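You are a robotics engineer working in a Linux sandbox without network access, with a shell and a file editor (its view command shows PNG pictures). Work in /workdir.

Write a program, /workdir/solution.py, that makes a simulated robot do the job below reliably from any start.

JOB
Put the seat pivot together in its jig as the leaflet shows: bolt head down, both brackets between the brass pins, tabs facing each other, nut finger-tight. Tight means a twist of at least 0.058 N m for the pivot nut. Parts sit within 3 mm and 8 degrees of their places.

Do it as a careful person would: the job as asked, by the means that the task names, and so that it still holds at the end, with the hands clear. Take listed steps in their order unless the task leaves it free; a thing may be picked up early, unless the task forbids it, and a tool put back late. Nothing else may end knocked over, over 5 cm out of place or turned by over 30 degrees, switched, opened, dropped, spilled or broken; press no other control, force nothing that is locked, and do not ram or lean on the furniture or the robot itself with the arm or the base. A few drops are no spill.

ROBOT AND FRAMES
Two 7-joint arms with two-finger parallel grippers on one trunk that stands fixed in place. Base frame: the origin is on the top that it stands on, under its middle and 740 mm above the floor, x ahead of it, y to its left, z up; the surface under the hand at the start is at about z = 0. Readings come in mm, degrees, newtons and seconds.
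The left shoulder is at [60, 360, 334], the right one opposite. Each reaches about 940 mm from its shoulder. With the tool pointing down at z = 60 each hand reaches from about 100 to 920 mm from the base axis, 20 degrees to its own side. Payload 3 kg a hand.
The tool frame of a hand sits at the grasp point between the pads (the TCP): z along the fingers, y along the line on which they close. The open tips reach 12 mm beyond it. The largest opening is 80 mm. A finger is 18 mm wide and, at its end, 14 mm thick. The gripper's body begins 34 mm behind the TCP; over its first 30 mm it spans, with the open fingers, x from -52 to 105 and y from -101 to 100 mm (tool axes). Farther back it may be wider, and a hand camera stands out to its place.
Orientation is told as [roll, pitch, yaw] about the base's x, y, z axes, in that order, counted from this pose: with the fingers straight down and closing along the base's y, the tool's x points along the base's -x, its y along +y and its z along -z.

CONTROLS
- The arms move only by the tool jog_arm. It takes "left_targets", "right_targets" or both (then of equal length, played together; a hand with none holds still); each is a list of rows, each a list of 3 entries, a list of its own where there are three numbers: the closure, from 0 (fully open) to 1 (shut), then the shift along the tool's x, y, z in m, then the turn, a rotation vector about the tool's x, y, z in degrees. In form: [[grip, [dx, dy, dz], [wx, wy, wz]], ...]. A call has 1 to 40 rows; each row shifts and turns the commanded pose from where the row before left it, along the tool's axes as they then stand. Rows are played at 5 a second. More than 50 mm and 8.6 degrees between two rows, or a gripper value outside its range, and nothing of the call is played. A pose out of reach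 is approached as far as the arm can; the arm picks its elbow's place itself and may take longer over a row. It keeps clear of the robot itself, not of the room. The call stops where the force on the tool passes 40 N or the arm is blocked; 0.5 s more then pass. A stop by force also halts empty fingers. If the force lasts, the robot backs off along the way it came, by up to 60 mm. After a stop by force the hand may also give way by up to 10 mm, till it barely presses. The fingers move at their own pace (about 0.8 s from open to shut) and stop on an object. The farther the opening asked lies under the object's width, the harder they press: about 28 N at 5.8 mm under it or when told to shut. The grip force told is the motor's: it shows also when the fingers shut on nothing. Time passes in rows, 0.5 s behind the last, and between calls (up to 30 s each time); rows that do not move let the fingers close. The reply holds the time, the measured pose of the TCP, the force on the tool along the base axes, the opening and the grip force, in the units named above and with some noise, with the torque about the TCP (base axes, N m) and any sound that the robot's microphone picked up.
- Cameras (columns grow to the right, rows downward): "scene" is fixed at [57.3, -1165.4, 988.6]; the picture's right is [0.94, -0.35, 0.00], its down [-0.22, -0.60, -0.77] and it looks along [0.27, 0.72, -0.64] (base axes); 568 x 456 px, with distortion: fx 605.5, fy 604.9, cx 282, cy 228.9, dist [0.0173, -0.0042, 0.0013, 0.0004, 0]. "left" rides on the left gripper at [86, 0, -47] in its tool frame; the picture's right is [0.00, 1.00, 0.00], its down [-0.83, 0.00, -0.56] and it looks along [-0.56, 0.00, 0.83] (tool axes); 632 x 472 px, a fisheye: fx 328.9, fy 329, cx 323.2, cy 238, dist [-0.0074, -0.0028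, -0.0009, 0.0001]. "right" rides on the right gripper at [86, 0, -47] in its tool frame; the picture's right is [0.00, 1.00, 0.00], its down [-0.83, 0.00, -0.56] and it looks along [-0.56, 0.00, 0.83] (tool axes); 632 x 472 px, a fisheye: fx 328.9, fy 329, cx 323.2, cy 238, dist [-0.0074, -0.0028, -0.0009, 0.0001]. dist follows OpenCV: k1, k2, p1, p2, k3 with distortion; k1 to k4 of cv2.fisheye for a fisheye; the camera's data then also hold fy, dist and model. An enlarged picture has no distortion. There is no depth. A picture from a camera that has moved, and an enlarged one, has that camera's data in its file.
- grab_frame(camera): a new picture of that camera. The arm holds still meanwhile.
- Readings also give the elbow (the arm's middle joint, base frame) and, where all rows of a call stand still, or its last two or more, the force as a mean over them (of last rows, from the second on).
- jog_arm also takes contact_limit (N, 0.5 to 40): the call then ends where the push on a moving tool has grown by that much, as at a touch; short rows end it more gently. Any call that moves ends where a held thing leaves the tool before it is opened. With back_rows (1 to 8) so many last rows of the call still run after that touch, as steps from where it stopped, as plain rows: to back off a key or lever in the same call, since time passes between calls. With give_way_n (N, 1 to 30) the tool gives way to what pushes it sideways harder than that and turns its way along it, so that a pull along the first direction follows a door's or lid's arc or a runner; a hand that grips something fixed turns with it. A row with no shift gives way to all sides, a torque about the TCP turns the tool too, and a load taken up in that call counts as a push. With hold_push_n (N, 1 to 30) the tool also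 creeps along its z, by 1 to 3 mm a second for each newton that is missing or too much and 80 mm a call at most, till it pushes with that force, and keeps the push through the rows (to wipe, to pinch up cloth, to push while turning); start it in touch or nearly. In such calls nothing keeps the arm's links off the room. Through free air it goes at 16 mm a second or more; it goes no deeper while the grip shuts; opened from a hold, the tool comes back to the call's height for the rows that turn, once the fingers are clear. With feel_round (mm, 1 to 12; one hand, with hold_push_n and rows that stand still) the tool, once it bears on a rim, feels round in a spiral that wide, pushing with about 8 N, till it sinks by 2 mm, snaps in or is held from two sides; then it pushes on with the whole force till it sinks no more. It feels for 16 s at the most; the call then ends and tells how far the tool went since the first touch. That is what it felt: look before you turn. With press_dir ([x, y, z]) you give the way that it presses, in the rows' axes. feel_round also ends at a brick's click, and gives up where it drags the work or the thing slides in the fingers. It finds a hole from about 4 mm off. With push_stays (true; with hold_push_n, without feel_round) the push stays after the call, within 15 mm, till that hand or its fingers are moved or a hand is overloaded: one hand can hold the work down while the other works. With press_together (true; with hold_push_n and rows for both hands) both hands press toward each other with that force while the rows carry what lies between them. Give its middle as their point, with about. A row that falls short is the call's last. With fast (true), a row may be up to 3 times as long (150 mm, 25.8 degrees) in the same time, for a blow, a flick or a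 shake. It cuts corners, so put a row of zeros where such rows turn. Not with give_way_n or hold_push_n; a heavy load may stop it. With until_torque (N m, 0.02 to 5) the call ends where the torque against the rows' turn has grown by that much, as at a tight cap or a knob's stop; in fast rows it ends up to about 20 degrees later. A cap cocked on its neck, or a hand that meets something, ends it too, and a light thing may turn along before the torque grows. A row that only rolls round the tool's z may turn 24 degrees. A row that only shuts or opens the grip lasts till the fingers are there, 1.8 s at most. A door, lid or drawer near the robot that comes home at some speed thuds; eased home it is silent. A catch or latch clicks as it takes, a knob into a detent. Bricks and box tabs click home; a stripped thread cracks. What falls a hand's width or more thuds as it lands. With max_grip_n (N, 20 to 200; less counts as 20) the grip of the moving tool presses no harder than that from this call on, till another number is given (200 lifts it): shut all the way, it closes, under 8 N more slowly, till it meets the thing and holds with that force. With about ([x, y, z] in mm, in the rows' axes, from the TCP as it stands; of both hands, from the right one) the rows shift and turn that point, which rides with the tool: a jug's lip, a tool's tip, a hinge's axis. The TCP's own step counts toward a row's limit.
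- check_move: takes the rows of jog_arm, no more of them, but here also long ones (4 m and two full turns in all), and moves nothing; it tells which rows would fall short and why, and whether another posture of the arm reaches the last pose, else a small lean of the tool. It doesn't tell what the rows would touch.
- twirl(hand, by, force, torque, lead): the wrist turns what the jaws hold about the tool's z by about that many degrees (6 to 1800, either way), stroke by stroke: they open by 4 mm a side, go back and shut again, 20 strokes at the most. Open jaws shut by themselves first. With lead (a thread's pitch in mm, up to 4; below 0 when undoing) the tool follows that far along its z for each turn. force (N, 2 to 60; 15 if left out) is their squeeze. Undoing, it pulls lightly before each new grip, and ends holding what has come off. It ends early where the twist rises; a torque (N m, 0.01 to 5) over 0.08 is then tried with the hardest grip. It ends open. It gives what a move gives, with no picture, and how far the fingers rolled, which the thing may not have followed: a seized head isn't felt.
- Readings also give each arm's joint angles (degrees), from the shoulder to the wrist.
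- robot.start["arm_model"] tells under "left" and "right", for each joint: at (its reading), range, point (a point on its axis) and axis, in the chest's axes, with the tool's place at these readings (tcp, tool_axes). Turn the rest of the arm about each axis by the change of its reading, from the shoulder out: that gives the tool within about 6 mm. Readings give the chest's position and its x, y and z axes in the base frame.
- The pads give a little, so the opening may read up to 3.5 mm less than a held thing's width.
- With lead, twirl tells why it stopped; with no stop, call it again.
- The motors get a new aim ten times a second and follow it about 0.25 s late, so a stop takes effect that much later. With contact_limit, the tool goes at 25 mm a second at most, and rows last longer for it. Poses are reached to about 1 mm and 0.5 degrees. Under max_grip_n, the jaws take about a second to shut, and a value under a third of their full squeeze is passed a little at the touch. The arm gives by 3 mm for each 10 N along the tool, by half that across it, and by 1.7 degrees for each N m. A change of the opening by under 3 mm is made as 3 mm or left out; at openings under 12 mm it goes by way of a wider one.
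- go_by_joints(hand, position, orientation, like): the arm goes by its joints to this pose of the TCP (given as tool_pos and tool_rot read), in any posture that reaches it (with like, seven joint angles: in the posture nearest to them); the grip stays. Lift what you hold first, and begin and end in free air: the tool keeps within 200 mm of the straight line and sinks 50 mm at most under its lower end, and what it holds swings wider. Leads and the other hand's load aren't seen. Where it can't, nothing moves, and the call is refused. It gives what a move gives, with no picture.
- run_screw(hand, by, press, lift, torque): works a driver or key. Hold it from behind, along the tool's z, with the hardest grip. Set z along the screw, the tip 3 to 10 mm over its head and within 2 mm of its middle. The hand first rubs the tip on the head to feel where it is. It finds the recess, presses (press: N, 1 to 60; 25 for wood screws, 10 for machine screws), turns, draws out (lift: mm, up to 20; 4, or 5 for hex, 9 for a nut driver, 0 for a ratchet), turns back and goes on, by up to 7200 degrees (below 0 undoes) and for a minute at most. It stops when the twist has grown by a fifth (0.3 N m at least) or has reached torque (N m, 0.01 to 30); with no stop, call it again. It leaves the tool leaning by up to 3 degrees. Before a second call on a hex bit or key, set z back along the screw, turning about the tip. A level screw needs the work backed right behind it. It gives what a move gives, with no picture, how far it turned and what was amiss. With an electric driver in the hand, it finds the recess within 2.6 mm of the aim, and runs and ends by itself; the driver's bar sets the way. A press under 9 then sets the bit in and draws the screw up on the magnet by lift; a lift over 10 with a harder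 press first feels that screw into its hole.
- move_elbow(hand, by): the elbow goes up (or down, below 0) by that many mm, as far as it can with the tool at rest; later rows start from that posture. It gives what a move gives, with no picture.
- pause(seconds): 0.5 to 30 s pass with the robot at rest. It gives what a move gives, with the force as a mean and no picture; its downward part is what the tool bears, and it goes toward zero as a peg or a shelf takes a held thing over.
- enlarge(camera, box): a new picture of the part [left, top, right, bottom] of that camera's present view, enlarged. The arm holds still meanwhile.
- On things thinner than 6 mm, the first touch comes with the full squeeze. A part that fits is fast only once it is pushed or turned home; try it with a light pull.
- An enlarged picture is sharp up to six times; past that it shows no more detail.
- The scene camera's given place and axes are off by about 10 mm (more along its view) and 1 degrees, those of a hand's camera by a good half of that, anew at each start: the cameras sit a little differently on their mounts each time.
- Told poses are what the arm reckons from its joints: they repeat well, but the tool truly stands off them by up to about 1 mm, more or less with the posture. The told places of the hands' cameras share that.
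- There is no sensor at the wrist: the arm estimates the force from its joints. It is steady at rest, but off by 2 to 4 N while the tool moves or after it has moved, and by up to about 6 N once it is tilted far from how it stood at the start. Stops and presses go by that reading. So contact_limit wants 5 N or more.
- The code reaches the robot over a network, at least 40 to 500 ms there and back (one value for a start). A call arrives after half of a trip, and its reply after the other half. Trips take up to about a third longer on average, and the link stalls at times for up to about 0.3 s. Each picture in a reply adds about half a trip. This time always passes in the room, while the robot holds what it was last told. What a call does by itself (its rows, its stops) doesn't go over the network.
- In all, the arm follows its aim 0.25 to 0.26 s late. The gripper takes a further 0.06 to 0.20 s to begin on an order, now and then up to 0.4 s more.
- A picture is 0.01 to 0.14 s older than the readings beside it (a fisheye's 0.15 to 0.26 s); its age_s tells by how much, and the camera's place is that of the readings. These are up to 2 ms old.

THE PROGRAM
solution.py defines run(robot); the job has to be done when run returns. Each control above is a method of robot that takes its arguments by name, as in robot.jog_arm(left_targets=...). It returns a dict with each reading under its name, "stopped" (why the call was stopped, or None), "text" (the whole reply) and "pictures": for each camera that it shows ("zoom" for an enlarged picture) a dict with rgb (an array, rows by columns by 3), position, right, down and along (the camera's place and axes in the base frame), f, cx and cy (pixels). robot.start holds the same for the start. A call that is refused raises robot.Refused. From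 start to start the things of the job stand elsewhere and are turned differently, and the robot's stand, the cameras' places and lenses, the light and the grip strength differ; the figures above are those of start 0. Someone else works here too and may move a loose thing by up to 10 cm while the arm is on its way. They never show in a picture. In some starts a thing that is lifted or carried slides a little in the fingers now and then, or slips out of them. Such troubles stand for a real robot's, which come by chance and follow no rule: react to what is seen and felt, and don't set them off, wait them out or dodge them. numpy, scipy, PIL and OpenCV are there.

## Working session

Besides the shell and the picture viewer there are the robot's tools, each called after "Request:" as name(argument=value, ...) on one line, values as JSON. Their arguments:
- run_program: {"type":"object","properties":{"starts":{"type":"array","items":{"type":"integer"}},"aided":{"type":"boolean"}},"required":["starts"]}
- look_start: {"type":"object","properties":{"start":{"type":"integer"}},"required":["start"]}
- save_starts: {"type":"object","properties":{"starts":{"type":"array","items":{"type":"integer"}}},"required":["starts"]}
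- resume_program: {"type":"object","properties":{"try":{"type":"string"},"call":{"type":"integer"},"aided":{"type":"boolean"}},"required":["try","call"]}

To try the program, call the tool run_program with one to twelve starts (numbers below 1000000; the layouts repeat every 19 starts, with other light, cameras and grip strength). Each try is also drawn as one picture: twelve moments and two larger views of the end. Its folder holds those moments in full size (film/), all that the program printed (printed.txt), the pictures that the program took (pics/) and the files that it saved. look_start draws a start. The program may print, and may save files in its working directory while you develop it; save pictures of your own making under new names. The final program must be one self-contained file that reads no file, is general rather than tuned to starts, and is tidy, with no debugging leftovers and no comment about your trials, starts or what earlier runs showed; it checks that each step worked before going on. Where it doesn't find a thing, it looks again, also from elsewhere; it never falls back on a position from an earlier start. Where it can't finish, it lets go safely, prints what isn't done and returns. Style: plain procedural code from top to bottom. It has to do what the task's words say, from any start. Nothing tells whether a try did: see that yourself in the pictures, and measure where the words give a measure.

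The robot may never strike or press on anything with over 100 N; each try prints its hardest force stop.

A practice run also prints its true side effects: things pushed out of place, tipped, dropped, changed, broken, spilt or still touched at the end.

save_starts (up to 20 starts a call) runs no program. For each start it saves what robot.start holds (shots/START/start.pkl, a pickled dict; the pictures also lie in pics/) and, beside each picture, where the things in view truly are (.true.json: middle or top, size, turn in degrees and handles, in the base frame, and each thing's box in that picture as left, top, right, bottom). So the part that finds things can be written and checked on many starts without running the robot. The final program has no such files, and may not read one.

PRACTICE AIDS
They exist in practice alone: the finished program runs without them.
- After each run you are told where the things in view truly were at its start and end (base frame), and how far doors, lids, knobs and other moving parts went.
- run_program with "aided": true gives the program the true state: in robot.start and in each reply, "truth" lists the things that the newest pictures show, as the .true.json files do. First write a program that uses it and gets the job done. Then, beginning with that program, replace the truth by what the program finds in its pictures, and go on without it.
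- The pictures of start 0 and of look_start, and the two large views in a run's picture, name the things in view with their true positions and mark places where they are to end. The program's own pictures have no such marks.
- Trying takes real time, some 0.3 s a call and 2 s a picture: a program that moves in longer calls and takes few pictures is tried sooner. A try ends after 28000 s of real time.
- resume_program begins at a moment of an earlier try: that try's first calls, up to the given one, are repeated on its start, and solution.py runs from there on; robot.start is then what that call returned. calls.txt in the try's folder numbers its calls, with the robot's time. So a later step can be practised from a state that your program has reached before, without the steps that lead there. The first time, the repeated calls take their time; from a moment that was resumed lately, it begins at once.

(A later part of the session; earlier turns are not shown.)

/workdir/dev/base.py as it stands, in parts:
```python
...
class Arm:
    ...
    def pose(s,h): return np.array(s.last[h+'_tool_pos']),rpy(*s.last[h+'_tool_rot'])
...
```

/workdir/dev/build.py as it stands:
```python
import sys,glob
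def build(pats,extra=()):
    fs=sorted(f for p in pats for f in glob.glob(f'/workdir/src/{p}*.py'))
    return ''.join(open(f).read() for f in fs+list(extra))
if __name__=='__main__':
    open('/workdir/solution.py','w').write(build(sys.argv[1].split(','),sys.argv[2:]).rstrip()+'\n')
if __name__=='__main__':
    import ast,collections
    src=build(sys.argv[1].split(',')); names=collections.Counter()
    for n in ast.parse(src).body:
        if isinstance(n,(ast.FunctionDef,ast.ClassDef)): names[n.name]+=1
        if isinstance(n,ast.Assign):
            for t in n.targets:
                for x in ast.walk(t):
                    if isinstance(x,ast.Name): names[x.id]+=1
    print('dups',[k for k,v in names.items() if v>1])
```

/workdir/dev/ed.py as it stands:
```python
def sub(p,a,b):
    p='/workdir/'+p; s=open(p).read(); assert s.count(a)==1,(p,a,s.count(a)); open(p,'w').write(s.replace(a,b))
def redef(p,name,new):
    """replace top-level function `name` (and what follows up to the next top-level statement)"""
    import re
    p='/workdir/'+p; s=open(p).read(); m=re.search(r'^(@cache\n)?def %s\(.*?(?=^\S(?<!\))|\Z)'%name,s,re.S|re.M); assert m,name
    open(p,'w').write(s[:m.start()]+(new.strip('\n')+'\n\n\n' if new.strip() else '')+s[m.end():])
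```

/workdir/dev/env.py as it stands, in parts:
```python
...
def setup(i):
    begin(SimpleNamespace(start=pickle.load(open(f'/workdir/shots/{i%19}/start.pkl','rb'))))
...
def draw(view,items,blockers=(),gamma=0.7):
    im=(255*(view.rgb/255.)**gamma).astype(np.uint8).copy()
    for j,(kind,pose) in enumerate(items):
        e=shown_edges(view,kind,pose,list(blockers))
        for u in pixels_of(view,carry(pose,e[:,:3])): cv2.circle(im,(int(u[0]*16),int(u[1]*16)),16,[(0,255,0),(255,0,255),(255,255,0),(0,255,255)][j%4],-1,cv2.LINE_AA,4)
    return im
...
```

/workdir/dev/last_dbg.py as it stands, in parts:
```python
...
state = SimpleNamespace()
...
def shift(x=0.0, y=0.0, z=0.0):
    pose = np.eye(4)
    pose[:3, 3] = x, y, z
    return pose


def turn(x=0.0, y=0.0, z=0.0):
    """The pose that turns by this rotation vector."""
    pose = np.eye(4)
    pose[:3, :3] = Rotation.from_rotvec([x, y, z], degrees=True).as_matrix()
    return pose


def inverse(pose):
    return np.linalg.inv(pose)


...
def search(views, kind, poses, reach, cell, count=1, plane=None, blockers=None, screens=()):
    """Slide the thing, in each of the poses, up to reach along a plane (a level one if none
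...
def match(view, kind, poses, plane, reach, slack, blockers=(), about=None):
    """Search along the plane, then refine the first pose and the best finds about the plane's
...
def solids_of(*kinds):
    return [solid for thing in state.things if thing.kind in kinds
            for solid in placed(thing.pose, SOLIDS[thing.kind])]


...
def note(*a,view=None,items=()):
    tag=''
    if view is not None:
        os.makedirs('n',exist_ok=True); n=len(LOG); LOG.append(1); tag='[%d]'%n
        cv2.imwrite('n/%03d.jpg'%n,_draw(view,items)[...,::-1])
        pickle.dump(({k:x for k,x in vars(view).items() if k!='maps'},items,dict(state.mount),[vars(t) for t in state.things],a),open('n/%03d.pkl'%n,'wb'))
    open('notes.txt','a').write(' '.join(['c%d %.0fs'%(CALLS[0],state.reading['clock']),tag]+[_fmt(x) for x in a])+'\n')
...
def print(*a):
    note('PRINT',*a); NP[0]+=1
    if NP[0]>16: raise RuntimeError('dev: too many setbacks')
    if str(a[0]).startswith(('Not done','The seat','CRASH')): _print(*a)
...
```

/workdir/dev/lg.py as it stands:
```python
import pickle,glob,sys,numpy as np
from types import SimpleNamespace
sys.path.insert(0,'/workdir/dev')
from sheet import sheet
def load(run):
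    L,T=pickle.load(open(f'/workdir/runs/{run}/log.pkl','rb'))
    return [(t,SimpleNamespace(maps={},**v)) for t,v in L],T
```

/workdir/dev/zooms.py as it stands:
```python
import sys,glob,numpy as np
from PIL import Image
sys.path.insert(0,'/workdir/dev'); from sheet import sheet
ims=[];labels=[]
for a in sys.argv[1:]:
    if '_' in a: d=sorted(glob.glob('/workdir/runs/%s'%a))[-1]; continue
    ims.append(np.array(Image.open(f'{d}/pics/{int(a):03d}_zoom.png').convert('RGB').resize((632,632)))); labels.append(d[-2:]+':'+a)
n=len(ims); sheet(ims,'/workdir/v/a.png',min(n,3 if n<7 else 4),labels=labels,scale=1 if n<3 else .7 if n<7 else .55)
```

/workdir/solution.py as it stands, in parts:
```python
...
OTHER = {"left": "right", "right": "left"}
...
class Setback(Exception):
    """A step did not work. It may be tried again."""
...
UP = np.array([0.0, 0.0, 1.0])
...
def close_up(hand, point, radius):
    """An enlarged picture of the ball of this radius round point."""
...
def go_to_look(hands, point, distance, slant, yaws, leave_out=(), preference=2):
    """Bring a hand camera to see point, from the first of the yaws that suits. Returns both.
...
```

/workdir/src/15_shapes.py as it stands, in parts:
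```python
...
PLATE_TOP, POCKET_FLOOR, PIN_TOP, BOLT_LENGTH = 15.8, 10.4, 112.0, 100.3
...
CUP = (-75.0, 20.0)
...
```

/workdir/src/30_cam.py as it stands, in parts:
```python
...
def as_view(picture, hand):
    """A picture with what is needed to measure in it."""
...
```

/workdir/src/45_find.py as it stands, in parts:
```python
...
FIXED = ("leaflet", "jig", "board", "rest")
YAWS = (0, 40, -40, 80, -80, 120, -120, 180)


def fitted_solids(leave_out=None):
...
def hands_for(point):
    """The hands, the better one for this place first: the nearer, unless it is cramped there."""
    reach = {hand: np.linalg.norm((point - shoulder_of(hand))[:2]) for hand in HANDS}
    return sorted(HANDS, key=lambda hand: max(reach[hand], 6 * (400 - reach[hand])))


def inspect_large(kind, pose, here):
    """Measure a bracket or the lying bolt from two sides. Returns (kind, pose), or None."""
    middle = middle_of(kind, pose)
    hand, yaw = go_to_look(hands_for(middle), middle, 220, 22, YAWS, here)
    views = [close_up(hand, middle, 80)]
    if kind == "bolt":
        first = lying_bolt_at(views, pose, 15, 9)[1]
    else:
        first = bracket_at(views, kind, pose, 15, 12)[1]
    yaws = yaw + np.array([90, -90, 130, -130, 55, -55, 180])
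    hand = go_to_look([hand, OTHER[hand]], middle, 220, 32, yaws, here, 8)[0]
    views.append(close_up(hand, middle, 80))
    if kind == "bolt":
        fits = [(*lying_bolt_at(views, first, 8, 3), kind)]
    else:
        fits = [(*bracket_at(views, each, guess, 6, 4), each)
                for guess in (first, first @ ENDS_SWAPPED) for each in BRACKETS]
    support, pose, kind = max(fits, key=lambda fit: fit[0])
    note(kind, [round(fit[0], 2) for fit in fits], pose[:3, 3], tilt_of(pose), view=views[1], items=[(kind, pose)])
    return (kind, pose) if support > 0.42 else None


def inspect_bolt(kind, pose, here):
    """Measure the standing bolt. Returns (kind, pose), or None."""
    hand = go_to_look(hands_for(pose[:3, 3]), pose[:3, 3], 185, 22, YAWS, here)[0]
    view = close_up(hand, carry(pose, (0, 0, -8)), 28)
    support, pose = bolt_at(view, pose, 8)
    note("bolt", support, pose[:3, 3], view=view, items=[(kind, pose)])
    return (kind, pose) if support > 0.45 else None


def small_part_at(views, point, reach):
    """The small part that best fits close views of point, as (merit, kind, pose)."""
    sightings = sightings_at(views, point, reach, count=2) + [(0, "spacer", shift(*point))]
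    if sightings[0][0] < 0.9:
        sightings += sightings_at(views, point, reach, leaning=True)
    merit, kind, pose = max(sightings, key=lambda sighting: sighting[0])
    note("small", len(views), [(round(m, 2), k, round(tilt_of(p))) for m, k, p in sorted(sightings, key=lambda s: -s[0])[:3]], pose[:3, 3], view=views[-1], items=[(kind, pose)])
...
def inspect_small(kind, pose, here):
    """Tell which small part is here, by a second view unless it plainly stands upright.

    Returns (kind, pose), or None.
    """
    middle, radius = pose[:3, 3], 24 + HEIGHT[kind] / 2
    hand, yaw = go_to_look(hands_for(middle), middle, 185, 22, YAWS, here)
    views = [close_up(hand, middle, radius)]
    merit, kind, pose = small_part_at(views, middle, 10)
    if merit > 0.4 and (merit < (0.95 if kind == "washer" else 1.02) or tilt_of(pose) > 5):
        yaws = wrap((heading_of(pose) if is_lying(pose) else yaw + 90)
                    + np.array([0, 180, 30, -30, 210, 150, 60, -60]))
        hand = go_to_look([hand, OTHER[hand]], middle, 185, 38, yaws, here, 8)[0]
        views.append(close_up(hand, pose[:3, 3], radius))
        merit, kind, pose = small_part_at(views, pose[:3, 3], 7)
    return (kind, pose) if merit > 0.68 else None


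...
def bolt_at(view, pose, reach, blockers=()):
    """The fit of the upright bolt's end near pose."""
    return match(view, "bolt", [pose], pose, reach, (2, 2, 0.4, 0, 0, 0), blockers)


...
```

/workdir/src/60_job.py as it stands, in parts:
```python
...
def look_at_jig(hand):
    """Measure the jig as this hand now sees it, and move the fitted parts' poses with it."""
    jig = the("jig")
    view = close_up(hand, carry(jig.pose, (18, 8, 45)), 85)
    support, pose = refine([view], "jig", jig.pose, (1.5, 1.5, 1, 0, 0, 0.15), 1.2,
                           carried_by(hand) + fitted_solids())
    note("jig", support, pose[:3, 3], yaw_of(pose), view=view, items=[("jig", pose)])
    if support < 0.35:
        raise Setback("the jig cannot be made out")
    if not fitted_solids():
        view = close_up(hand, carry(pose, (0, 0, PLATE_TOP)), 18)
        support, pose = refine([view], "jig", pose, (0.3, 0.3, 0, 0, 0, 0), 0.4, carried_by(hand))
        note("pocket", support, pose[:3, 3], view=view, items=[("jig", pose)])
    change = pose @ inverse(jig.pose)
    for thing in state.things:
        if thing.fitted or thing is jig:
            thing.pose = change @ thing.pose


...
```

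```bash
cd /workdir && cat > dev/t89.py <<'EOF'
import sys,json,glob
sys.path.insert(0,'/workdir/dev')
from env import *
from PIL import Image
setup(0)
def pic(run,n,hand='left',opening=80.):
    d='/workdir/runs/%s/pics/%03d_zoom'%(run,n)
    p=json.load(open(d+'.json')); p['rgb']=np.array(Image.open(d+'.png').convert('RGB'))
    v=as_view(p,hand); v.tool=v.told@inverse(state.camera_in_tool[hand]); v.opening=opening; return v
if __name__=='__main__':
  ims=[]
  for run,n,b in(('046_start89',106,(345,156,-94)),('046_start86',104,(349,167,-94))):
    v=pic(run,n); board=shift(*b[:2])@turn(z=b[2]); pose=board@shift(*CUP,8+BOLT_LENGTH)
    s,p=bolt_at(v,pose,10)
    board=shift(*(p-pose)[:2,3])@board
    state.things=[SimpleNamespace(kind='board',pose=board,fitted=False)]
    s2,q=bolt_at(v,shift(1,1)@p,8,solids_of('board'))
    print(run,round(s,2),p[:3,3],round(s2,2),q[:3,3])
    ims+=[draw(v,[('bolt',p)]),draw(v,[('bolt',q)],solids_of('board'))]
  Image.fromarray(np.hstack([np.array(Image.fromarray(i).resize((350,350))) for i in ims])).save('/workdir/v/a.png')
EOF
python3 dev/t89.py
```

```text
046_start89 0.29 [368.5 222.2 107.3] 0.47 [368.7 222.2 106.7]
046_start86 0.26 [375.4 243.9 108.3] 0.33 [375.2 243.9 108.3]
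```

View /workdir/v/a.png

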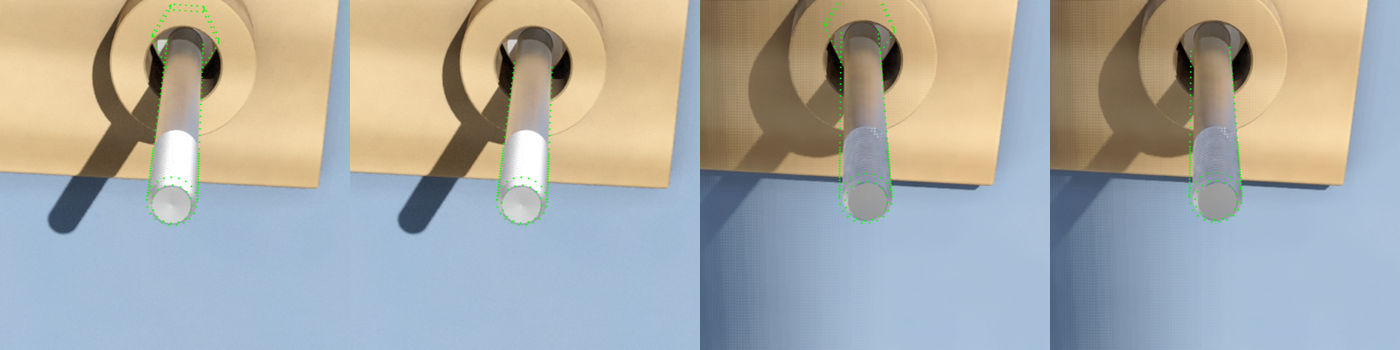

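```bash
cd /workdir && python3 - <<'EOF'
import re,glob,collections
D=collections.defaultdict(list)
for f in glob.glob('runs/03[6-9]_start*/notes.txt')+glob.glob('runs/04[0-3]_start*/notes.txt'):
    for l in open(f):
        m=re.match(r'c\d+ \d+s (?:\[(\d+)\])? ?([a-z ]+?) (-?\d\.\d\d)\b',l)
        if m: D[m.group(2)].append((float(m.group(3)),f[5:8]+':'+f.split('start')[1].split('/')[0]+':'+str(m.group(1))))
        m=re.match(r'c\d+ \d+s (?:\[(\d+)\])? ?((?:lower|upper) bracket) \[([\d., ]+)\]',l)
        if m: D['inspect '+m.group(2)].append((max(map(float,m.group(3).split(','))),f[5:8]))
for k,v in sorted(D.items()):
    v.sort(); 
    if len(v)>8: print(k,len(v),[x[0] for x in v[:9]],'med',v[len(v)//2][0])
EOF
grep -n 'note("small"\|note("on bolt"\|note("bolt"' src/*.py | cut -c1-200
```

```text
before grasp bolt 40 [0.54, 0.6, 0.61, 0.62, 0.62, 0.62, 0.63, 0.64, 0.65] med 0.71
before grasp lower bracket 36 [0.68, 0.68, 0.68, 0.69, 0.71, 0.71, 0.71, 0.72, 0.72] med 0.75
before grasp nut 26 [0.62, 0.62, 0.62, 0.63, 0.64, 0.64, 0.64, 0.65, 0.65] med 0.68
before grasp spacer 57 [0.01, 0.02, 0.61, 0.64, 0.65, 0.65, 0.66, 0.66, 0.67] med 0.73
before grasp tube 30 [0.63, 0.64, 0.66, 0.67, 0.67, 0.67, 0.68, 0.68, 0.68] med 0.72
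before grasp upper bracket 27 [0.08, 0.52, 0.59, 0.6, 0.62, 0.62, 0.62, 0.66, 0.67] med 0.69
before grasp washer 50 [0.54, 0.56, 0.56, 0.57, 0.59, 0.59, 0.59, 0.59, 0.6] med 0.65
bolt 38 [0.07, 0.45, 0.46, 0.47, 0.48, 0.48, 0.49, 0.49, 0.5] med 0.53
depth 207 [-1.08, 2.12, 2.14, 2.27, 2.56, 2.73, 3.04, 3.14, 3.16] med 5.66
grasp cost 267 [0.22, 0.24, 0.27, 0.34, 0.36, 0.38, 0.39, 0.4, 0.4] med 1.77
held bolt 109 [0.37, 0.38, 0.38, 0.4, 0.41, 0.41, 0.41, 0.41, 0.41] med 0.57
held lower bracket 78 [0.46, 0.48, 0.49, 0.53, 0.55, 0.58, 0.58, 0.58, 0.61] med 0.71
held nut 51 [0.61, 0.62, 0.63, 0.63, 0.63, 0.63, 0.64, 0.64, 0.64] med 0.67
held spacer 151 [0.57, 0.6, 0.62, 0.62, 0.63, 0.63, 0.63, 0.64, 0.64] med 0.69
held tube 54 [0.6, 0.61, 0.62, 0.65, 0.66, 0.66, 0.68, 0.68, 0.68] med 0.73
held upper bracket 73 [0.52, 0.52, 0.54, 0.57, 0.57, 0.58, 0.58, 0.58, 0.59] med 0.65
held washer 149 [0.33, 0.55, 0.55, 0.55, 0.56, 0.57, 0.57, 0.57, 0.57] med 0.65
inspect lower bracket 37 [0.19, 0.66, 0.7, 0.72, 0.72, 0.72, 0.72, 0.72, 0.72] med 0.77
inspect upper bracket 29 [0.16, 0.18, 0.65, 0.66, 0.69, 0.69, 0.7, 0.71, 0.72] med 0.74
jig 487 [0.53, 0.6, 0.61, 0.61, 0.61, 0.61, 0.62, 0.62, 0.62] med 0.74
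on bolt bolt 35 [0.56, 0.57, 0.59, 0.6, 0.6, 0.61, 0.61, 0.62, 0.62] med 0.67
on bolt lower bracket 25 [0.59, 0.63, 0.63, 0.64, 0.64, 0.64, 0.66, 0.67, 0.67] med 0.68
on bolt nut 24 [0.56, 0.56, 0.59, 0.6, 0.61, 0.61, 0.62, 0.62, 0.62] med 0.64
on bolt spacer 49 [0.58, 0.59, 0.61, 0.62, 0.63, 0.63, 0.64, 0.65, 0.65] med 0.69
on bolt tube 25 [0.52, 0.57, 0.58, 0.58, 0.59, 0.59, 0.6, 0.62, 0.62] med 0.64
on bolt upper bracket 23 [0.57, 0.6, 0.62, 0.63, 0.64, 0.65, 0.65, 0.66, 0.66] med 0.67
on bolt washer 49 [0.6, 0.61, 0.62, 0.63, 0.63, 0.63, 0.64, 0.64, 0.65] med 0.67
pocket 35 [0.65, 0.65, 0.65, 0.65, 0.66, 0.67, 0.67, 0.67, 0.68] med 0.73
seated 150 [0.0, 0.0, -0.0, 0.0, 0.0, -0.0, 0.0, 0.0, 0.0] med 0.0
tip 197 [0.35, 0.39, 0.44, 0.45, 0.45, 0.48, 0.49, 0.5, 0.5] med 0.61
twirl the twist at the wrist rose to the torque asked for 11 [1.0, 2.0, 2.0, 2.0, 2.0, 2.0, 2.0, 2.0, 2.0] med 2.0
src/45_find.py:371:    note("bolt", support, pose[:3, 3], view=view, items=[(kind, pose)])
src/45_find.py:381:    note("small", len(views), [(round(m, 2), k, round(tilt_of(p))) for m, k, p in sorted(sightings, key=lambda s: -s[0])[:3]], pose[:3, 3], view=views[-1], items=[(kind, pose)])
src/60_job.py:313:    note("on bolt", kind, support, height, (pose - seat)[:2, 3], tilt_of(pose), view=view, items=[(kind, pose)])
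```

```bash
cd /workdir && python3 - <<'EOF'
import re,glob,collections
D=collections.defaultdict(list); T=[]
for f in glob.glob('runs/03[6-9]_start*/notes.txt')+glob.glob('runs/04[0-3]_start*/notes.txt'):
    L=open(f).read().split('\n'); tag=f[5:8]+':'+f.split('start')[1].split('/')[0]
    for i,l in enumerate(L):
        m=re.search(r"small (\d) \[\((?:np.float64\()?([\d.]+)\)?, '(\w+)', (\d+)\)",l)
        if m: D[m.group(3),m.group(1)].append(float(m.group(2)))
        m=re.search(r'\[(\d+)\] tip (\d\.\d\d) (.*)',l)
        if m and float(m.group(2))<0.5: T.append((m.group(2),tag,m.group(1),re.search('held ([a-z ]+)',L[i-2]).group(1),m.group(3)))
for k,v in sorted(D.items()): v.sort(); print(k,len(v),v[:8],v[len(v)//2])
for t in sorted(T): print(*t)
EOF
```

```text
('nut', '1') 53 [0.24, 0.32, 0.41, 0.44, 0.45, 0.47, 0.48, 0.49] 1.08
('nut', '2') 17 [0.18, 0.22, 0.23, 0.25, 0.31, 0.36, 0.39, 0.42] 0.43
('spacer', '1') 84 [0.0, 0.0, 0.0, 0.0, 0.0, 0.0, 0.0, 0.0] 1.16
('spacer', '2') 17 [0.0, 0.0, 0.0, 0.0, 0.0, 0.0, 0.0, 0.29] 0.37
('tube', '1') 30 [0.43, 0.89, 1.04, 1.08, 1.1, 1.11, 1.13, 1.18] 1.22
('tube', '2') 8 [1.09, 1.11, 1.15, 1.16, 1.18, 1.19, 1.21, 1.22] 1.18
('washer', '1') 53 [0.17, 0.51, 0.82, 0.9, 0.91, 0.92, 0.96, 0.98] 1.06
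('washer', '2') 3 [0.97, 0.98, 1.11] 0.98
0.35 042:67 68 upper bracket  [-1.18 -0.48  0.16]
0.39 042:67 72 upper bracket  [-1.26 -0.34  0.12]
0.44 042:64 77 nut  [ 1.59 -0.89  0.18]
0.45 042:63 86 nut  [ 1.59 -1.13  0.25]
0.45 042:71 68 upper bracket  [-0.36  1.22  0.21]
0.48 036:40 76 upper bracket  [0.08 0.21 0.29]
0.49 041:47 8 nut  [ 1.23 -0.74  0.34]
```

```bash
cd /workdir/dev && python3 - <<'EOF'
from ed import *
p='src/45_find.py'
redef(p,'inspect_bolt','''
def inspect_bolt(kind, pose, here):
    """Measure the standing bolt, from a second side if in doubt. Returns (kind, pose), or None."""
    tip = pose[:3, 3]
    yaws = sides_of(tip)
    for _ in range(2):
        hand, yaw = go_to_look(hands_for(tip), tip, 185, 22, yaws, here)
        view = close_up(hand, tip - 8 * UP, 28)
        support, found = bolt_at(view, pose, 8, solids_of("board", "jig"))
        note("bolt", support, found[:3, 3], view=view, items=[(kind, found)])
        if not 0.2 < support < 0.45:
            break
        yaws = yaw + ACROSS
    return (kind, found) if support > 0.38 else None
''')
sub(p,'''def inspect_large(kind, pose, here):''','''def sides_of(point):
    """The yaws to look at point from, with others first after each look that showed nothing."""
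    misses = sum(found is None and np.linalg.norm(place - point[:2]) < 8
                 for place, found in state.visits)
    return np.roll(YAWS, -3 * misses)


def inspect_large(kind, pose, here):''')
sub(p,"middle, 220, 22, YAWS, here)","middle, 220, 22, sides_of(middle), here)")
sub(p,"middle, 185, 22, YAWS, here)","middle, 185, 22, sides_of(middle), here)")
sub(p,'''    yaws = yaw + np.array([90, -90, 130, -130, 55, -55, 180])
    hand = go_to_look([hand, OTHER[hand]], middle, 220, 32, yaws, here, 8)[0]''','''    hand = go_to_look([hand, OTHER[hand]], middle, 220, 32, yaw + ACROSS, here, 8)[0]''')
sub(p,"YAWS = (0, 40, -40, 80, -80, 120, -120, 180)\n","YAWS = (0, 40, -40, 80, -80, 120, -120, 180)\nACROSS = np.array([90, -90, 130, -130, 55, -55, 180])\n")
sub('src/60_job.py','''    if support < 0.35:
        raise Setback("the bolt's tip cannot be made out")''','''    if support < 0.28:
        raise Setback("the bolt's tip cannot be made out")''')
EOF
cd .. && grep -n "ACROSS" src/*.py | cut -c1-120; sed -n 1153,1157p solution.py; python3 dev/final.py && cp solution.py dev/final_v3.py && python3 -m pyflakes solution.py 2>&1 | head -3; grep -n "twirl" runs/046_start92/calls.txt; tail -3 runs/046_start92/calls.txt;  ls runs/046_start92/pics | grep zoom.png | cut -d_ -f1 | sort -n | tail -22 | tr '\n' ' '
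```

```text
src/45_find.py:13:ACROSS = np.array([90, -90, 130, -130, 55, -55, 180])
src/45_find.py:361:    hand = go_to_look([hand, OTHER[hand]], middle, 220, 32, yaw + ACROSS, here, 8)[0]
src/45_find.py:384:        yaws = yaw + ACROSS
def solids_of(*kinds):
    return [solid for thing in state.things if thing.kind in kinds
            for solid in placed(thing.pose, SOLIDS[thing.kind])]


2556 lines; 0 over 100; max 100 False
python3.13: No module named pyflakes
442:442 833.5 s twirl
443:443 892.1 s twirl
444:444 906.1 s twirl
449 913.7 s go_by_joints
450 916.4 s go_by_joints
451 918.9 s go_by_joints
410 417 418 426 427 428 429 435 436 441 442 447 452 463 466 470 478 484 485 486 497 498 
```

Request:
run_program(starts=[89,86])

```text
start 89: the program ran to its end; ended at 955 s after 453 calls; force stops 0; side effects: none; picture: runs/047_start89/film.png
truly, at the start (base frame, mm): pivot bolt middle [370.0, 229.0, 58.0], turned -94.0 degrees; lower hinge bracket middle [309.0, -346.0, 36.0], turned -64.0 degrees; leather pivot washer middle [324.0, 232.0, 18.0], turned -94.0 degrees; pivot spacer middle [307.0, -186.0, 6.0], turned -61.0 degrees; pivot tube middle [198.0, 19.0, 24.0], turned -60.0 degrees; pivot spacer middle [435.0, 66.0, 6.0], turned 148.0 degrees; leather pivot washer middle [320.0, 177.0, 18.0], turned -94.0 degrees; upper hinge bracket middle [393.0, -510.0, 7.0], turned 34.0 degrees; pivot nut middle [285.0, -35.0, 5.0], turned 11.0 degrees; leaflet middle [570.0, -182.0, 133.0], turned -87.0 degrees; hardware board middle [345.0, 156.0, 15.0], turned -94.0 degrees
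truly, at the end (base frame, mm): pivot bolt middle [370.0, -130.0, 61.0], turned -153.0 degrees; lower hinge bracket middle [408.0, -162.0, 32.0], turned -89.0 degrees; leather pivot washer middle [370.0, -130.0, 23.0], turned -154.0 degrees; pivot spacer middle [370.0, -130.0, 30.0], turned -104.0 degrees; pivot tube middle [370.0, -130.0, 60.0], turned -122.0 degrees; pivot spacer middle [370.0, -130.0, 89.0], turned -155.0 degrees; leather pivot washer middle [370.0, -130.0, 97.0], turned -138.0 degrees; upper hinge bracket middle [407.0, -163.0, 88.0], turned -91.0 degrees; pivot nut middle [370.0, -130.0, 108.0], turned -49.0 degrees
The seat pivot is assembled and its nut is tight.

start 86: the program ran to its end; ended at 2428 s after 1048 calls; force stops 0; side effects: none; picture: runs/047_start86/film.png
truly, at the start (base frame, mm): pivot bolt middle [374.0, 240.0, 58.0], turned -94.0 degrees; lower hinge bracket middle [302.0, -348.0, 36.0], turned -100.0 degrees; leather pivot washer middle [328.0, 243.0, 18.0], turned -94.0 degrees; pivot spacer middle [228.0, 104.0, 6.0], turned 14.0 degrees; pivot tube middle [126.0, 158.0, 24.0], turned 177.0 degrees; pivot spacer middle [470.0, 112.0, 6.0], turned -23.0 degrees; leather pivot washer middle [325.0, 188.0, 18.0], turned -94.0 degrees; upper hinge bracket middle [299.0, -603.0, 3.0], turned -176.0 degrees; pivot nut middle [387.0, 78.0, 13.0], turned -59.0 degrees; leaflet middle [595.0, -234.0, 133.0], turned -90.0 degrees; hardware board middle [349.0, 167.0, 15.0], turned -94.0 degrees
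truly, at the end (base frame, mm): pivot bolt middle [370.0, -130.0, 61.0], turned -150.0 degrees; lower hinge bracket middle [407.0, -163.0, 32.0], turned -90.0 degrees; leather pivot washer middle [370.0, -130.0, 23.0], turned -159.0 degrees; pivot spacer middle [370.0, -130.0, 30.0], turned -47.0 degrees; pivot tube middle [370.0, -130.0, 60.0], turned -109.0 degrees; pivot spacer middle [405.0, -62.0, 9.0], turned -15.0 degrees; leather pivot washer middle [325.0, 188.0, 18.0], turned -94.0 degrees; upper hinge bracket middle [299.0, -603.0, 3.0], turned -176.0 degrees; pivot nut middle [387.0, 78.0, 13.0], turned -59.0 degrees
Setback with the spacer: the left arm was stopped: stopped (left hand): the held thing left the tool; the commanded pose is now the measured one
Setback with the spacer: there is no way to grasp the spacer
Looking for the spacer again
Setback with the spacer: there is no way to grasp the spacer
Looking for the spacer again
Setback with the spacer: there is no way to grasp the spacer
Looking for the spacer again
Looking for the spacer again
Trying another view: the left arm may not go there
Trying another view: the left arm may not go there
Could not look at a spacer: no place to look from
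Looking for the spacer again
Setback with the spacer: the spacer was not found
Looking for the spacer again
Looking for the spacer again
Looking for the spacer again
Setback with the spacer: the spacer was not found
Not done (it takes too long). Still to be fitted: spacer, washer, upper bracket, nut.
```

```bash
cd /workdir && cmp solution.py dev/final_v3.py; sed -n 1712,1717p solution.py; sed -n 1744,1777p solution.py; sed -n 1819,1855p solution.py; sed -n 1886,1969p solution.py; sed -n 317,319p solution.py; sed -n 362,368p solution.py; ls runs/047_start86/pics | grep zoom.png | cut -d_ -f1 | sort -n | awk '$1>340 && $1<460' | tr '\n' ' '
```

```text
    raise Setback("the %s was not found" % kind)


# ---------------------------------------------------------------- choosing a grasp
#
# A hold is (drawback, pose of the tool in the part's frame, width between the fingers).
                                     2 * STRIP + bulge, (0, 15, -15, -30, -45),
                                     np.array([4, 7, 9.5, 11]) - sink)
        for length, drawback in ((11, 0.2), (17, 0.2), (22, 0.9)):
            for roll in (0, 10, -10):
                frame = on_strip(BEND_END + SECOND_LEG) @ turn(x=roll) @ way
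                frame[:3, 3] = carry(tab_frame(1 if tab_up else -1), (length, 0, 0))
                holds += holds_about(drawback + abs(roll) / 8, frame, 2 * STRIP,
                                     (0, 8, 16, -8, -16, -30, -45),
                                     (0, 4) if tab_up else (0, 4, 8, 12), (0, 3, -3))
    return holds


@cache
def holds_on(kind, for_jig):
    """The ways to hold a part, the best first; more of them if it is only to be moved."""
    if kind == "bolt":
        holds = holds_about(0, shift(z=-16), 8.0, (0, -20, -45), (0,))
        for along in (42, 30, 18, 54, 8, 68, 82):
            for lean in (85, 76, 92, 65, 110, 125):
                frame = shift(z=-along) @ turn(y=lean)
                underside = carry(frame @ turn(y=180), hand_skin(16, 2))[:, 2].min()
                may_stand = lean < 95 and underside > 1 - BOLT_LENGTH
                drawback = abs(along - 42) / 25 + abs(lean - 82) / 20 + 3 * (not may_stand)
                holds += holds_about(drawback, frame, 8.0, (0,), (6, 8, 9.5, 11))
    elif kind == "nut" and for_jig:
        holds = holds_about(0, shift(z=1), 13.0, (0,), (9.2,), (0, 3, -3))
    elif kind == "nut":
        holds = holds_about(0, np.eye(4), 14.5, (0, 22, -45, -60, -75, -90),
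                            (6, 8.5, 10.5, 12.5), (0, 4, -4))
    elif kind in BRACKETS:
        holds = bracket_holds(kind)
        if not for_jig:
            mirrored = bracket_holds(BRACKETS[kind == BRACKETS[0]])
            holds += [(drawback, np.diag([1, 1, -1, 1]) @ hold @ np.diag([1, -1, 1, 1]), width)

def steps_done():
    return sum(thing.fitted for thing in state.things)


def entry_height(kind):
    """How far above its seat the part is when it first meets the pocket or the bolt."""
    if kind == "bolt":
        return PLATE_TOP - POCKET_FLOOR
    return POCKET_FLOOR + BOLT_LENGTH - seat_of(kind)[2, 3] + HEIGHT[kind] / 2


@cache
def hand_skin(opening, margin):
    """Points on the fingers, and on the hand's body grown by margin."""
    body = [(frame, half + margin, radius + margin) for frame, half, radius in HAND_BODY]
    return np.vstack([skin(fingers(opening), 3.5), skin(body, 6.5)])


def backed_off(tool, distance):
    """The tool drawn back along the steepest line that keeps between the fingers."""
    way = unit(UP - tool[:3, 1] * tool[2, 1])
    return shift(*distance * way) @ tool


def ways_to_take(thing, hold, opening, solids):
    """A list of (drawback, poses from above the part to lifted), for one hold."""
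    points, outline = hand_skin(opening, 2), skin(HAND_BODY, 25)
    itself = placed(thing.pose, SOLIDS[thing.kind])
    ways = []
    for pose in look_alikes(thing.kind, thing.pose):
        tool = pose @ hold
        lean = 180 - tilt_of(tool)
        if lean > 55:
            continue
        to_feet = min(gap_to_feet(carry(tool, outline), 54, 91).min(),
                      gap_to_feet(tool[:3, 3], 15, 126))
            if room + 1.5 * (z < 3) < 1 + margin / 2:
                break
            drop, least = z, min(least, room + 10 * (z < may_drop + 9))
        if drop > may_drop:
            continue
        hover = shift(z=heights[0]) @ tool
        target = carry(seat, (0, 0, entry - (BOLT_LENGTH if kind == "bolt" else HEIGHT[kind] / 2)))
        hides = obstruction(carry(hover, CAMERA_PLACE), target, solids_of("jig")) > 0
        drawback = drop / (12 if kind in BRACKETS else 100) + 2 * hides + 2 - least / 5
        ways.append((drawback, [hover, shift(z=drop) @ tool]))
    return sorted(ways, key=lambda way: way[0])


def easiest(hand, ways, bound=np.inf):
    """The way that has the least drawback for this arm: (drawback, poses)."""
    best = (np.inf, None)
    ranked = sorted((drawback + np.linalg.norm(twist_of(inverse(turn(y=180)) @ poses[0])) / 400, i)
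                    for i, (drawback, poses) in enumerate(ways))
    for drawback, i in ranked:
        if drawback + 1.0 > min(best[0], bound):
            break
        cost = drawback + best_posture(hand, ways[i][1])[0]
        if cost < best[0]:
            best = (cost, ways[i][1])
    return best


def may_fall(kind):
    """From how high above the table a part may be let go."""
    return 12.0 if kind == "washer" else 4.0


def righting_leans(kind, hold, width):
    """The leans of the tool at which a part so held can touch the table, as (the part's tilt,
    lean), the most nearly upright first."""
    leans = np.arange(-92, 50, 3)
    ups = np.array([pointing_down((0, 0, 0), 0, lean)[2, :3] for lean in leans]).T
    lowest = (carry(inverse(hold), skin(SOLIDS[kind], 4)) @ ups).min(0)
    touches = lowest - (hand_skin(width + 8, 2) @ ups).min(0) < may_fall(kind) - 1.5
    tilts = np.degrees(np.arccos(np.clip(hold[2, :3] @ ups, -1, 1)))
    if kind in RINGS:
        tilts = np.minimum(tilts, 180 - tilts)
    return sorted(zip(tilts[touches], leans[touches])) + [(180, 0)]


def plan_grasp(thing, for_jig):
    """The best grasp: hand, poses, width and opening. It may have to suit the jig as well."""
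    best, solids = SimpleNamespace(cost=np.inf), surroundings(thing)
    # Close to an arm's foot, a finger may have to sweep the part to the middle as they shut.
    may_sweep = thing.kind in SMALL and gap_to_feet(thing.pose[:3, 3], 0, 150) < 0
    approaches = [(2 * rank, spare, 0) for rank, spare in enumerate(SPARES)]
    approaches += [(1, 2 * ASIDE + SPARES[0], side * ASIDE) for side in (1, -1) if may_sweep]
    options = [(drawback + extra, hold, width, width + spare, aside)
               for drawback, hold, width in holds_on(thing.kind, for_jig)
               for extra, spare, aside in approaches]
    for drawback, hold, width, opening, aside in sorted(options, key=lambda option: option[0]):
        if drawback + 1.5 > best.cost:
            break
        takes = ways_to_take(thing, hold @ shift(y=aside), opening, solids)
        if thing.kind != "bolt" and not right_side_up(thing.kind, thing.pose):
            tilts = [righting_leans(thing.kind, inverse(thing.pose) @ poses[1], width)[0][0]
                     for _, poses in takes]
            takes = [(cost + tilt / 6, poses) for (cost, poses), tilt in zip(takes, tilts)]
            takes.sort(key=lambda way: way[0])
        if not takes or drawback + takes[0][0] + 1.5 > best.cost:
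            continue
        puts = ways_to_put(thing.kind, hold, width, 3) if for_jig else [(0, None)]
        if not puts:
            continue
        for hand, cost in zip(hands_for(thing.pose[:3, 3]), (drawback, drawback + 0.5)):
            take, poses = easiest(hand, takes, best.cost - cost - puts[0][0] - 0.5)
            cost += take
            if poses is not None and for_jig:
                cost += easiest(hand, puts, best.cost - cost)[0]
            if cost < best.cost:
                best = SimpleNamespace(cost=cost, hand=hand, poses=poses, width=width,
                                       opening=opening)
    return best if np.isfinite(best.cost) else None


def hemmed_in_later(thing):
    """Whether the growing stack would make this part much harder to grasp than it is now."""
    turn_comes = len(ORDER) - 1 - ORDER[::-1].index(thing.kind)
    stack = [solid for step in range(turn_comes)
SOLIDS["jig"] = ([block((-60, -50, 0), (110, 80, 10)), block((-24, -24, 10), (82, 66, PLATE_TOP))]
                 + [post(x, y, 5.3, 10, 13) for x in (-49, 99) for y in (-39, 69)]
                 + [post(x, y, 4, PLATE_TOP, PIN_TOP) for x, y in PINS])
def fingers(opening):
    solids = []
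    for side in (turn(), turn(z=180)):
        solids.append(block((-9, opening / 2, -10), (9, opening / 2 + 14, 12), pose=side))
        solids.append(block((-11, opening / 2 + 5, -36), (11, opening / 2 + 26, -10), pose=side))
    return solids

346 349 353 358 361 366 375 386 389 393 397 400 403 406 411 414 417 421 425 431 432 436 437 446 447 450 451 455 458 
```

```bash
cd /workdir && python3 -c "
from PIL import Image
im=Image.open('runs/047_start86/film.png'); im.crop((70,600,570,1000)).resize((1000,800)).save('v/b.png')"
```

```text
(no output)
```

View /workdir/v/b.png

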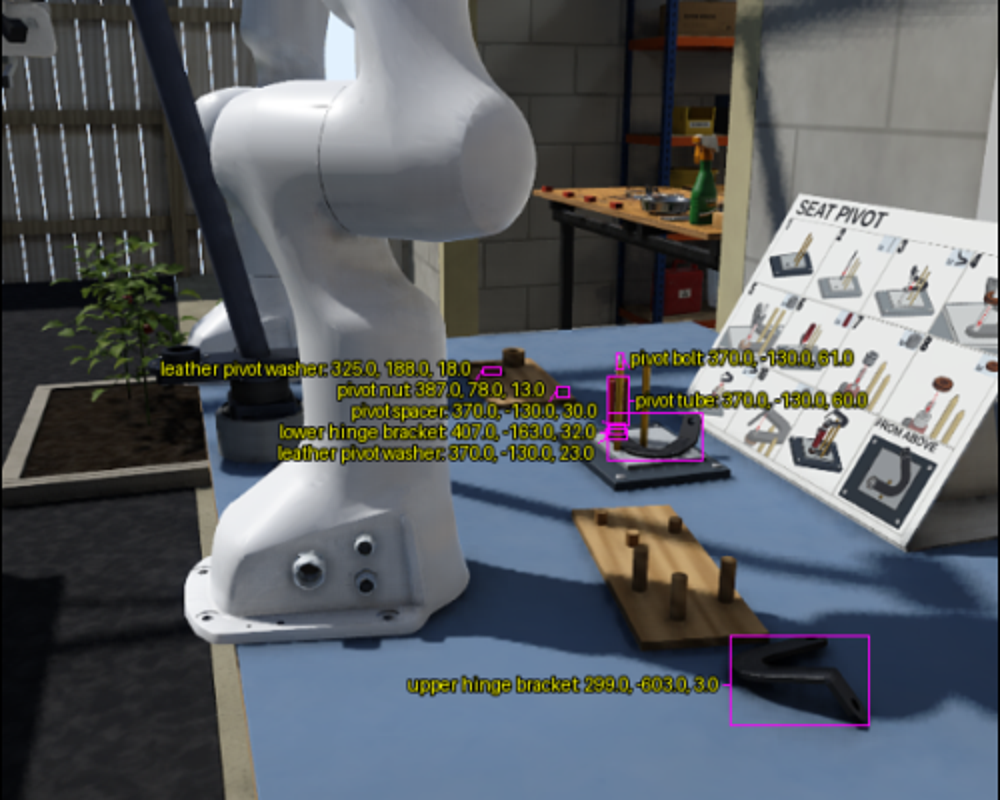

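```bash
cd /workdir && a=$(grep -n "^def holds_about" solution.py | cut -d: -f1); sed -n "$a,$((a+6))p" solution.py; sed -n 1777,1806p solution.py; sed -n 1855,1868p solution.py; a=$(grep -n "^def ways_to_set_down" solution.py | cut -d: -f1); sed -n "$a,$((a+52))p" solution.py; grep -n "^HEIGHT\|^RADIUS\|^WIDTH" solution.py; a=$(grep -n "^def resting_poses" solution.py | cut -d: -f1); sed -n "$((a-7)),$((a+24))p" solution.py
```

```text
def holds_about(drawback, frame, width, leans, depths, offsets=(0,)):
    """Holds from above the frame: the tool leans, and stands back and aside by so much."""
    return [(drawback + abs(lean) / 25 + 0.5 * rank + abs(offset) / 5,
             frame @ pointing_down((0, 0, 0), 0, lean) @ shift(offset, 0, -depth), width)
            for lean in leans for rank, depth in enumerate(depths) for offset in offsets]


            holds += [(drawback, np.diag([1, 1, -1, 1]) @ hold @ np.diag([1, -1, 1, 1]), width)
                      for drawback, hold, width in mirrored]
    elif kind == "tube":
        holds = holds_about(0, shift(z=17), 22.0, (0, 15, -15, -30, -45), (0, 4))
        holds += holds_about(0, shift(z=10), 22.0, (-70, -80, -88), (3, 6, 8.5), (0, 7, -7))
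    else:
        depths = (4, 7, 9.5, 11.2) if kind == "washer" else (7.9, 9.5, 11.5, 13.5)
        width = 2 * RADIUS[kind]
        holds = holds_about(0, np.eye(4), width, (0, 15, -15, 23, -30, -45), depths, (0, 4.5, -4.5))
        holds += holds_about(2, np.eye(4), width, (23,), depths[-1:], (6,))
        holds += holds_about(0, np.eye(4), width, (-70, -80), (5, 7, 9), (0, 4, -4, 7, -7))
    return sorted(holds, key=lambda hold: hold[0])


def right_side_up(kind, pose):
    return kind in RINGS or pose[2, 2] > 0.6


def look_alikes(kind, pose):
    """The poses in which the part would look the same as at pose."""
    if kind in BRACKETS:
        return [pose]
    if kind == "nut" and right_side_up(kind, pose):
        return [pose @ turn(z=yaw) for yaw in range(30, 390, 60)]
    if tilt_of(pose) > 5:
        pose = pose @ turn(z=-np.degrees(np.arctan2(pose[2, 0], pose[2, 1])) + 90)
    flips = (0,) if kind == "bolt" else (0, 180)
    return [pose @ turn(x=flip) @ turn(z=yaw) for flip in flips for yaw in range(0, 360, 15)]


                      gap_to_feet(tool[:3, 3], 15, 126))
        if to_feet < 8 or any(hand_room(points[::n], [tool], solids, 2) < 1 for n in (12, 1)):
            continue
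        room = hand_room(points, [backed_off(tool, d) for d in (6, 14, 26, 45)], solids, 8)
        if room > 1.2 and hand_room(points, [backed_off(tool, d) for d in (0, 12, 25)], itself) > 1:
            ways.append((2.5 * max(0, 1 - room / 7) + max(0, 8 - to_feet / 2) + (lean / 40) ** 2,
                         [backed_off(tool, 50), tool, shift(z=45) @ tool]))
    return sorted(ways, key=lambda way: way[0])


def surroundings(thing):
    return near_to(obstacles([thing]) + TABLE, thing.pose[:3, 3], 280)


def ways_to_set_down(hand, tool):
    """A list of (drawback, poses) that set the held part on the open table, tool tilted so."""
    held = state.held[hand]
    middle = middle_of(held.kind, tool @ held.pose)
    lowest = carry(tool @ held.pose, skin(SOLIDS[held.kind], 3))[:, 2].min()
    lowest_of_hand = carry(tool, hand_skin(held.width + 8, 2))[:, 2].min() - 1
    if lowest - lowest_of_hand > may_fall(held.kind):
        return []
    grid = np.array([(x, y, 5.0) for x in range(260, 561, 30) for y in range(-540, 361, 30)])
    wanted = 110 if held.kind in BRACKETS + ("bolt",) else 65
    gaps = np.minimum(distance_to(obstacles(), grid),
                      distance_to(solids_of("jig", "leaflet"), grid) - 45)
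    costs = 8 * np.maximum(1 - gaps / wanted, 0) + np.linalg.norm(grid - middle, axis=1) / 300
    points, ways = hand_points(hand, 6), []
    for i in np.argsort(costs)[[0, 1, 2, 4, 7, 11, 16, 22]]:
        for yaw in range(0, 360, 45):
            down = (shift(*grid[i, :2], -min(lowest, lowest_of_hand)) @ turn(z=yaw)
                    @ shift(*-middle[:2]) @ tool)
            poses = [shift(z=45) @ down, down, cleared(down, held.kind)]
            if hand_room(points, poses, obstacles()) > 12:
                ways.append((costs[i], poses))
    return ways


def cleared(tool, kind):
    """Where the tool goes once it has let go of a part that it has set down."""
    if kind in SMALL:
        return backed_off(tool, 45)
    return shift(z=15) @ tool @ shift(z=-45 if kind == "bolt" else -90)


def plan_to_set_down(hand):
    """The poses that set the held part down: as it lay, or as nearly right side up as may be."""
    held = state.held[hand]
    as_it_lay = held.taken_from @ inverse(held.pose)
    if held.kind == "bolt" and not is_lying(held.taken_from):
        return [shift(z=45) @ as_it_lay, as_it_lay, shift(z=45) @ as_it_lay]
    tools = [as_it_lay, held.taken_at]
    if held.kind == "bolt":
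        tools.insert(0, shift(*held.taken_from[:3, 3]) @ inverse(held.pose))
    else:
        rank = int(right_side_up(held.kind, held.taken_from))
        tools[rank:rank] = [pointing_down(held.taken_at[:3, 3], 0, lean) for _, lean in
                            righting_leans(held.kind, inverse(held.pose), held.width)[:8:2]]
    for tool in tools:
        poses = easiest(hand, ways_to_set_down(hand, tool))[1]
        if poses is not None:
            return poses
    raise Setback("there is no place to set the %s down" % held.kind)


# ---------------------------------------------------------------- picking up

292:RADIUS = {"washer": 12.0, "spacer": 8.9, "tube": 11.0, "nut": 8.5}
293:HEIGHT = {"washer": 4.5, "spacer": 11.0, "tube": 48.0, "nut": 9.0,
def level_at(x, y):
    """The height of what a small thing would rest on here."""
    levels = np.array([16.0, 10.0, 8.0])
    probes = np.c_[np.tile((x, y), (3, 1)), levels - 1]
    return levels[distance_to(solids_of("jig", "board", "rest"), probes) < 0].max(initial=0.0)


def resting_poses(kind, level, leaning):
    """Groups of the poses in which a small part may rest on this level, or lean on something."""
    tilts = {"nut": (0, 104, 180), "washer": (0,)}.get(kind, (0, 90))
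    if leaning:
        tilts = range(15, 170 if kind == "nut" else 80, 15)
    groups = []
    for tilt in tilts:
        yaws = range(0, 360, 15) if tilt % 180 else (0,)
        if tilt == 90:
            yaws = range(0, 360 if leaning else 180, 10)
        spins = range(0, 60, 30 if tilt % 180 else 12) if kind == "nut" else (0,)
        height = level - carry(turn(y=tilt), skin(SOLIDS[kind], 2))[:, 2].min()
        groups.append([shift(z=height) @ turn(z=yaw) @ turn(y=tilt) @ turn(z=spin)
                       for yaw in yaws for spin in spins])
    return groups


def is_lying(pose):
    return abs(pose[2, 2]) < 0.7


def heading_of(pose):
    """The yaw of a lying part's axis."""
    return np.degrees(np.arctan2(pose[1, 2], pose[0, 2]))
```

```bash
cd /workdir && python3 dev/zooms.py 047_start86 389 393 397
```

```text
(no output)
```

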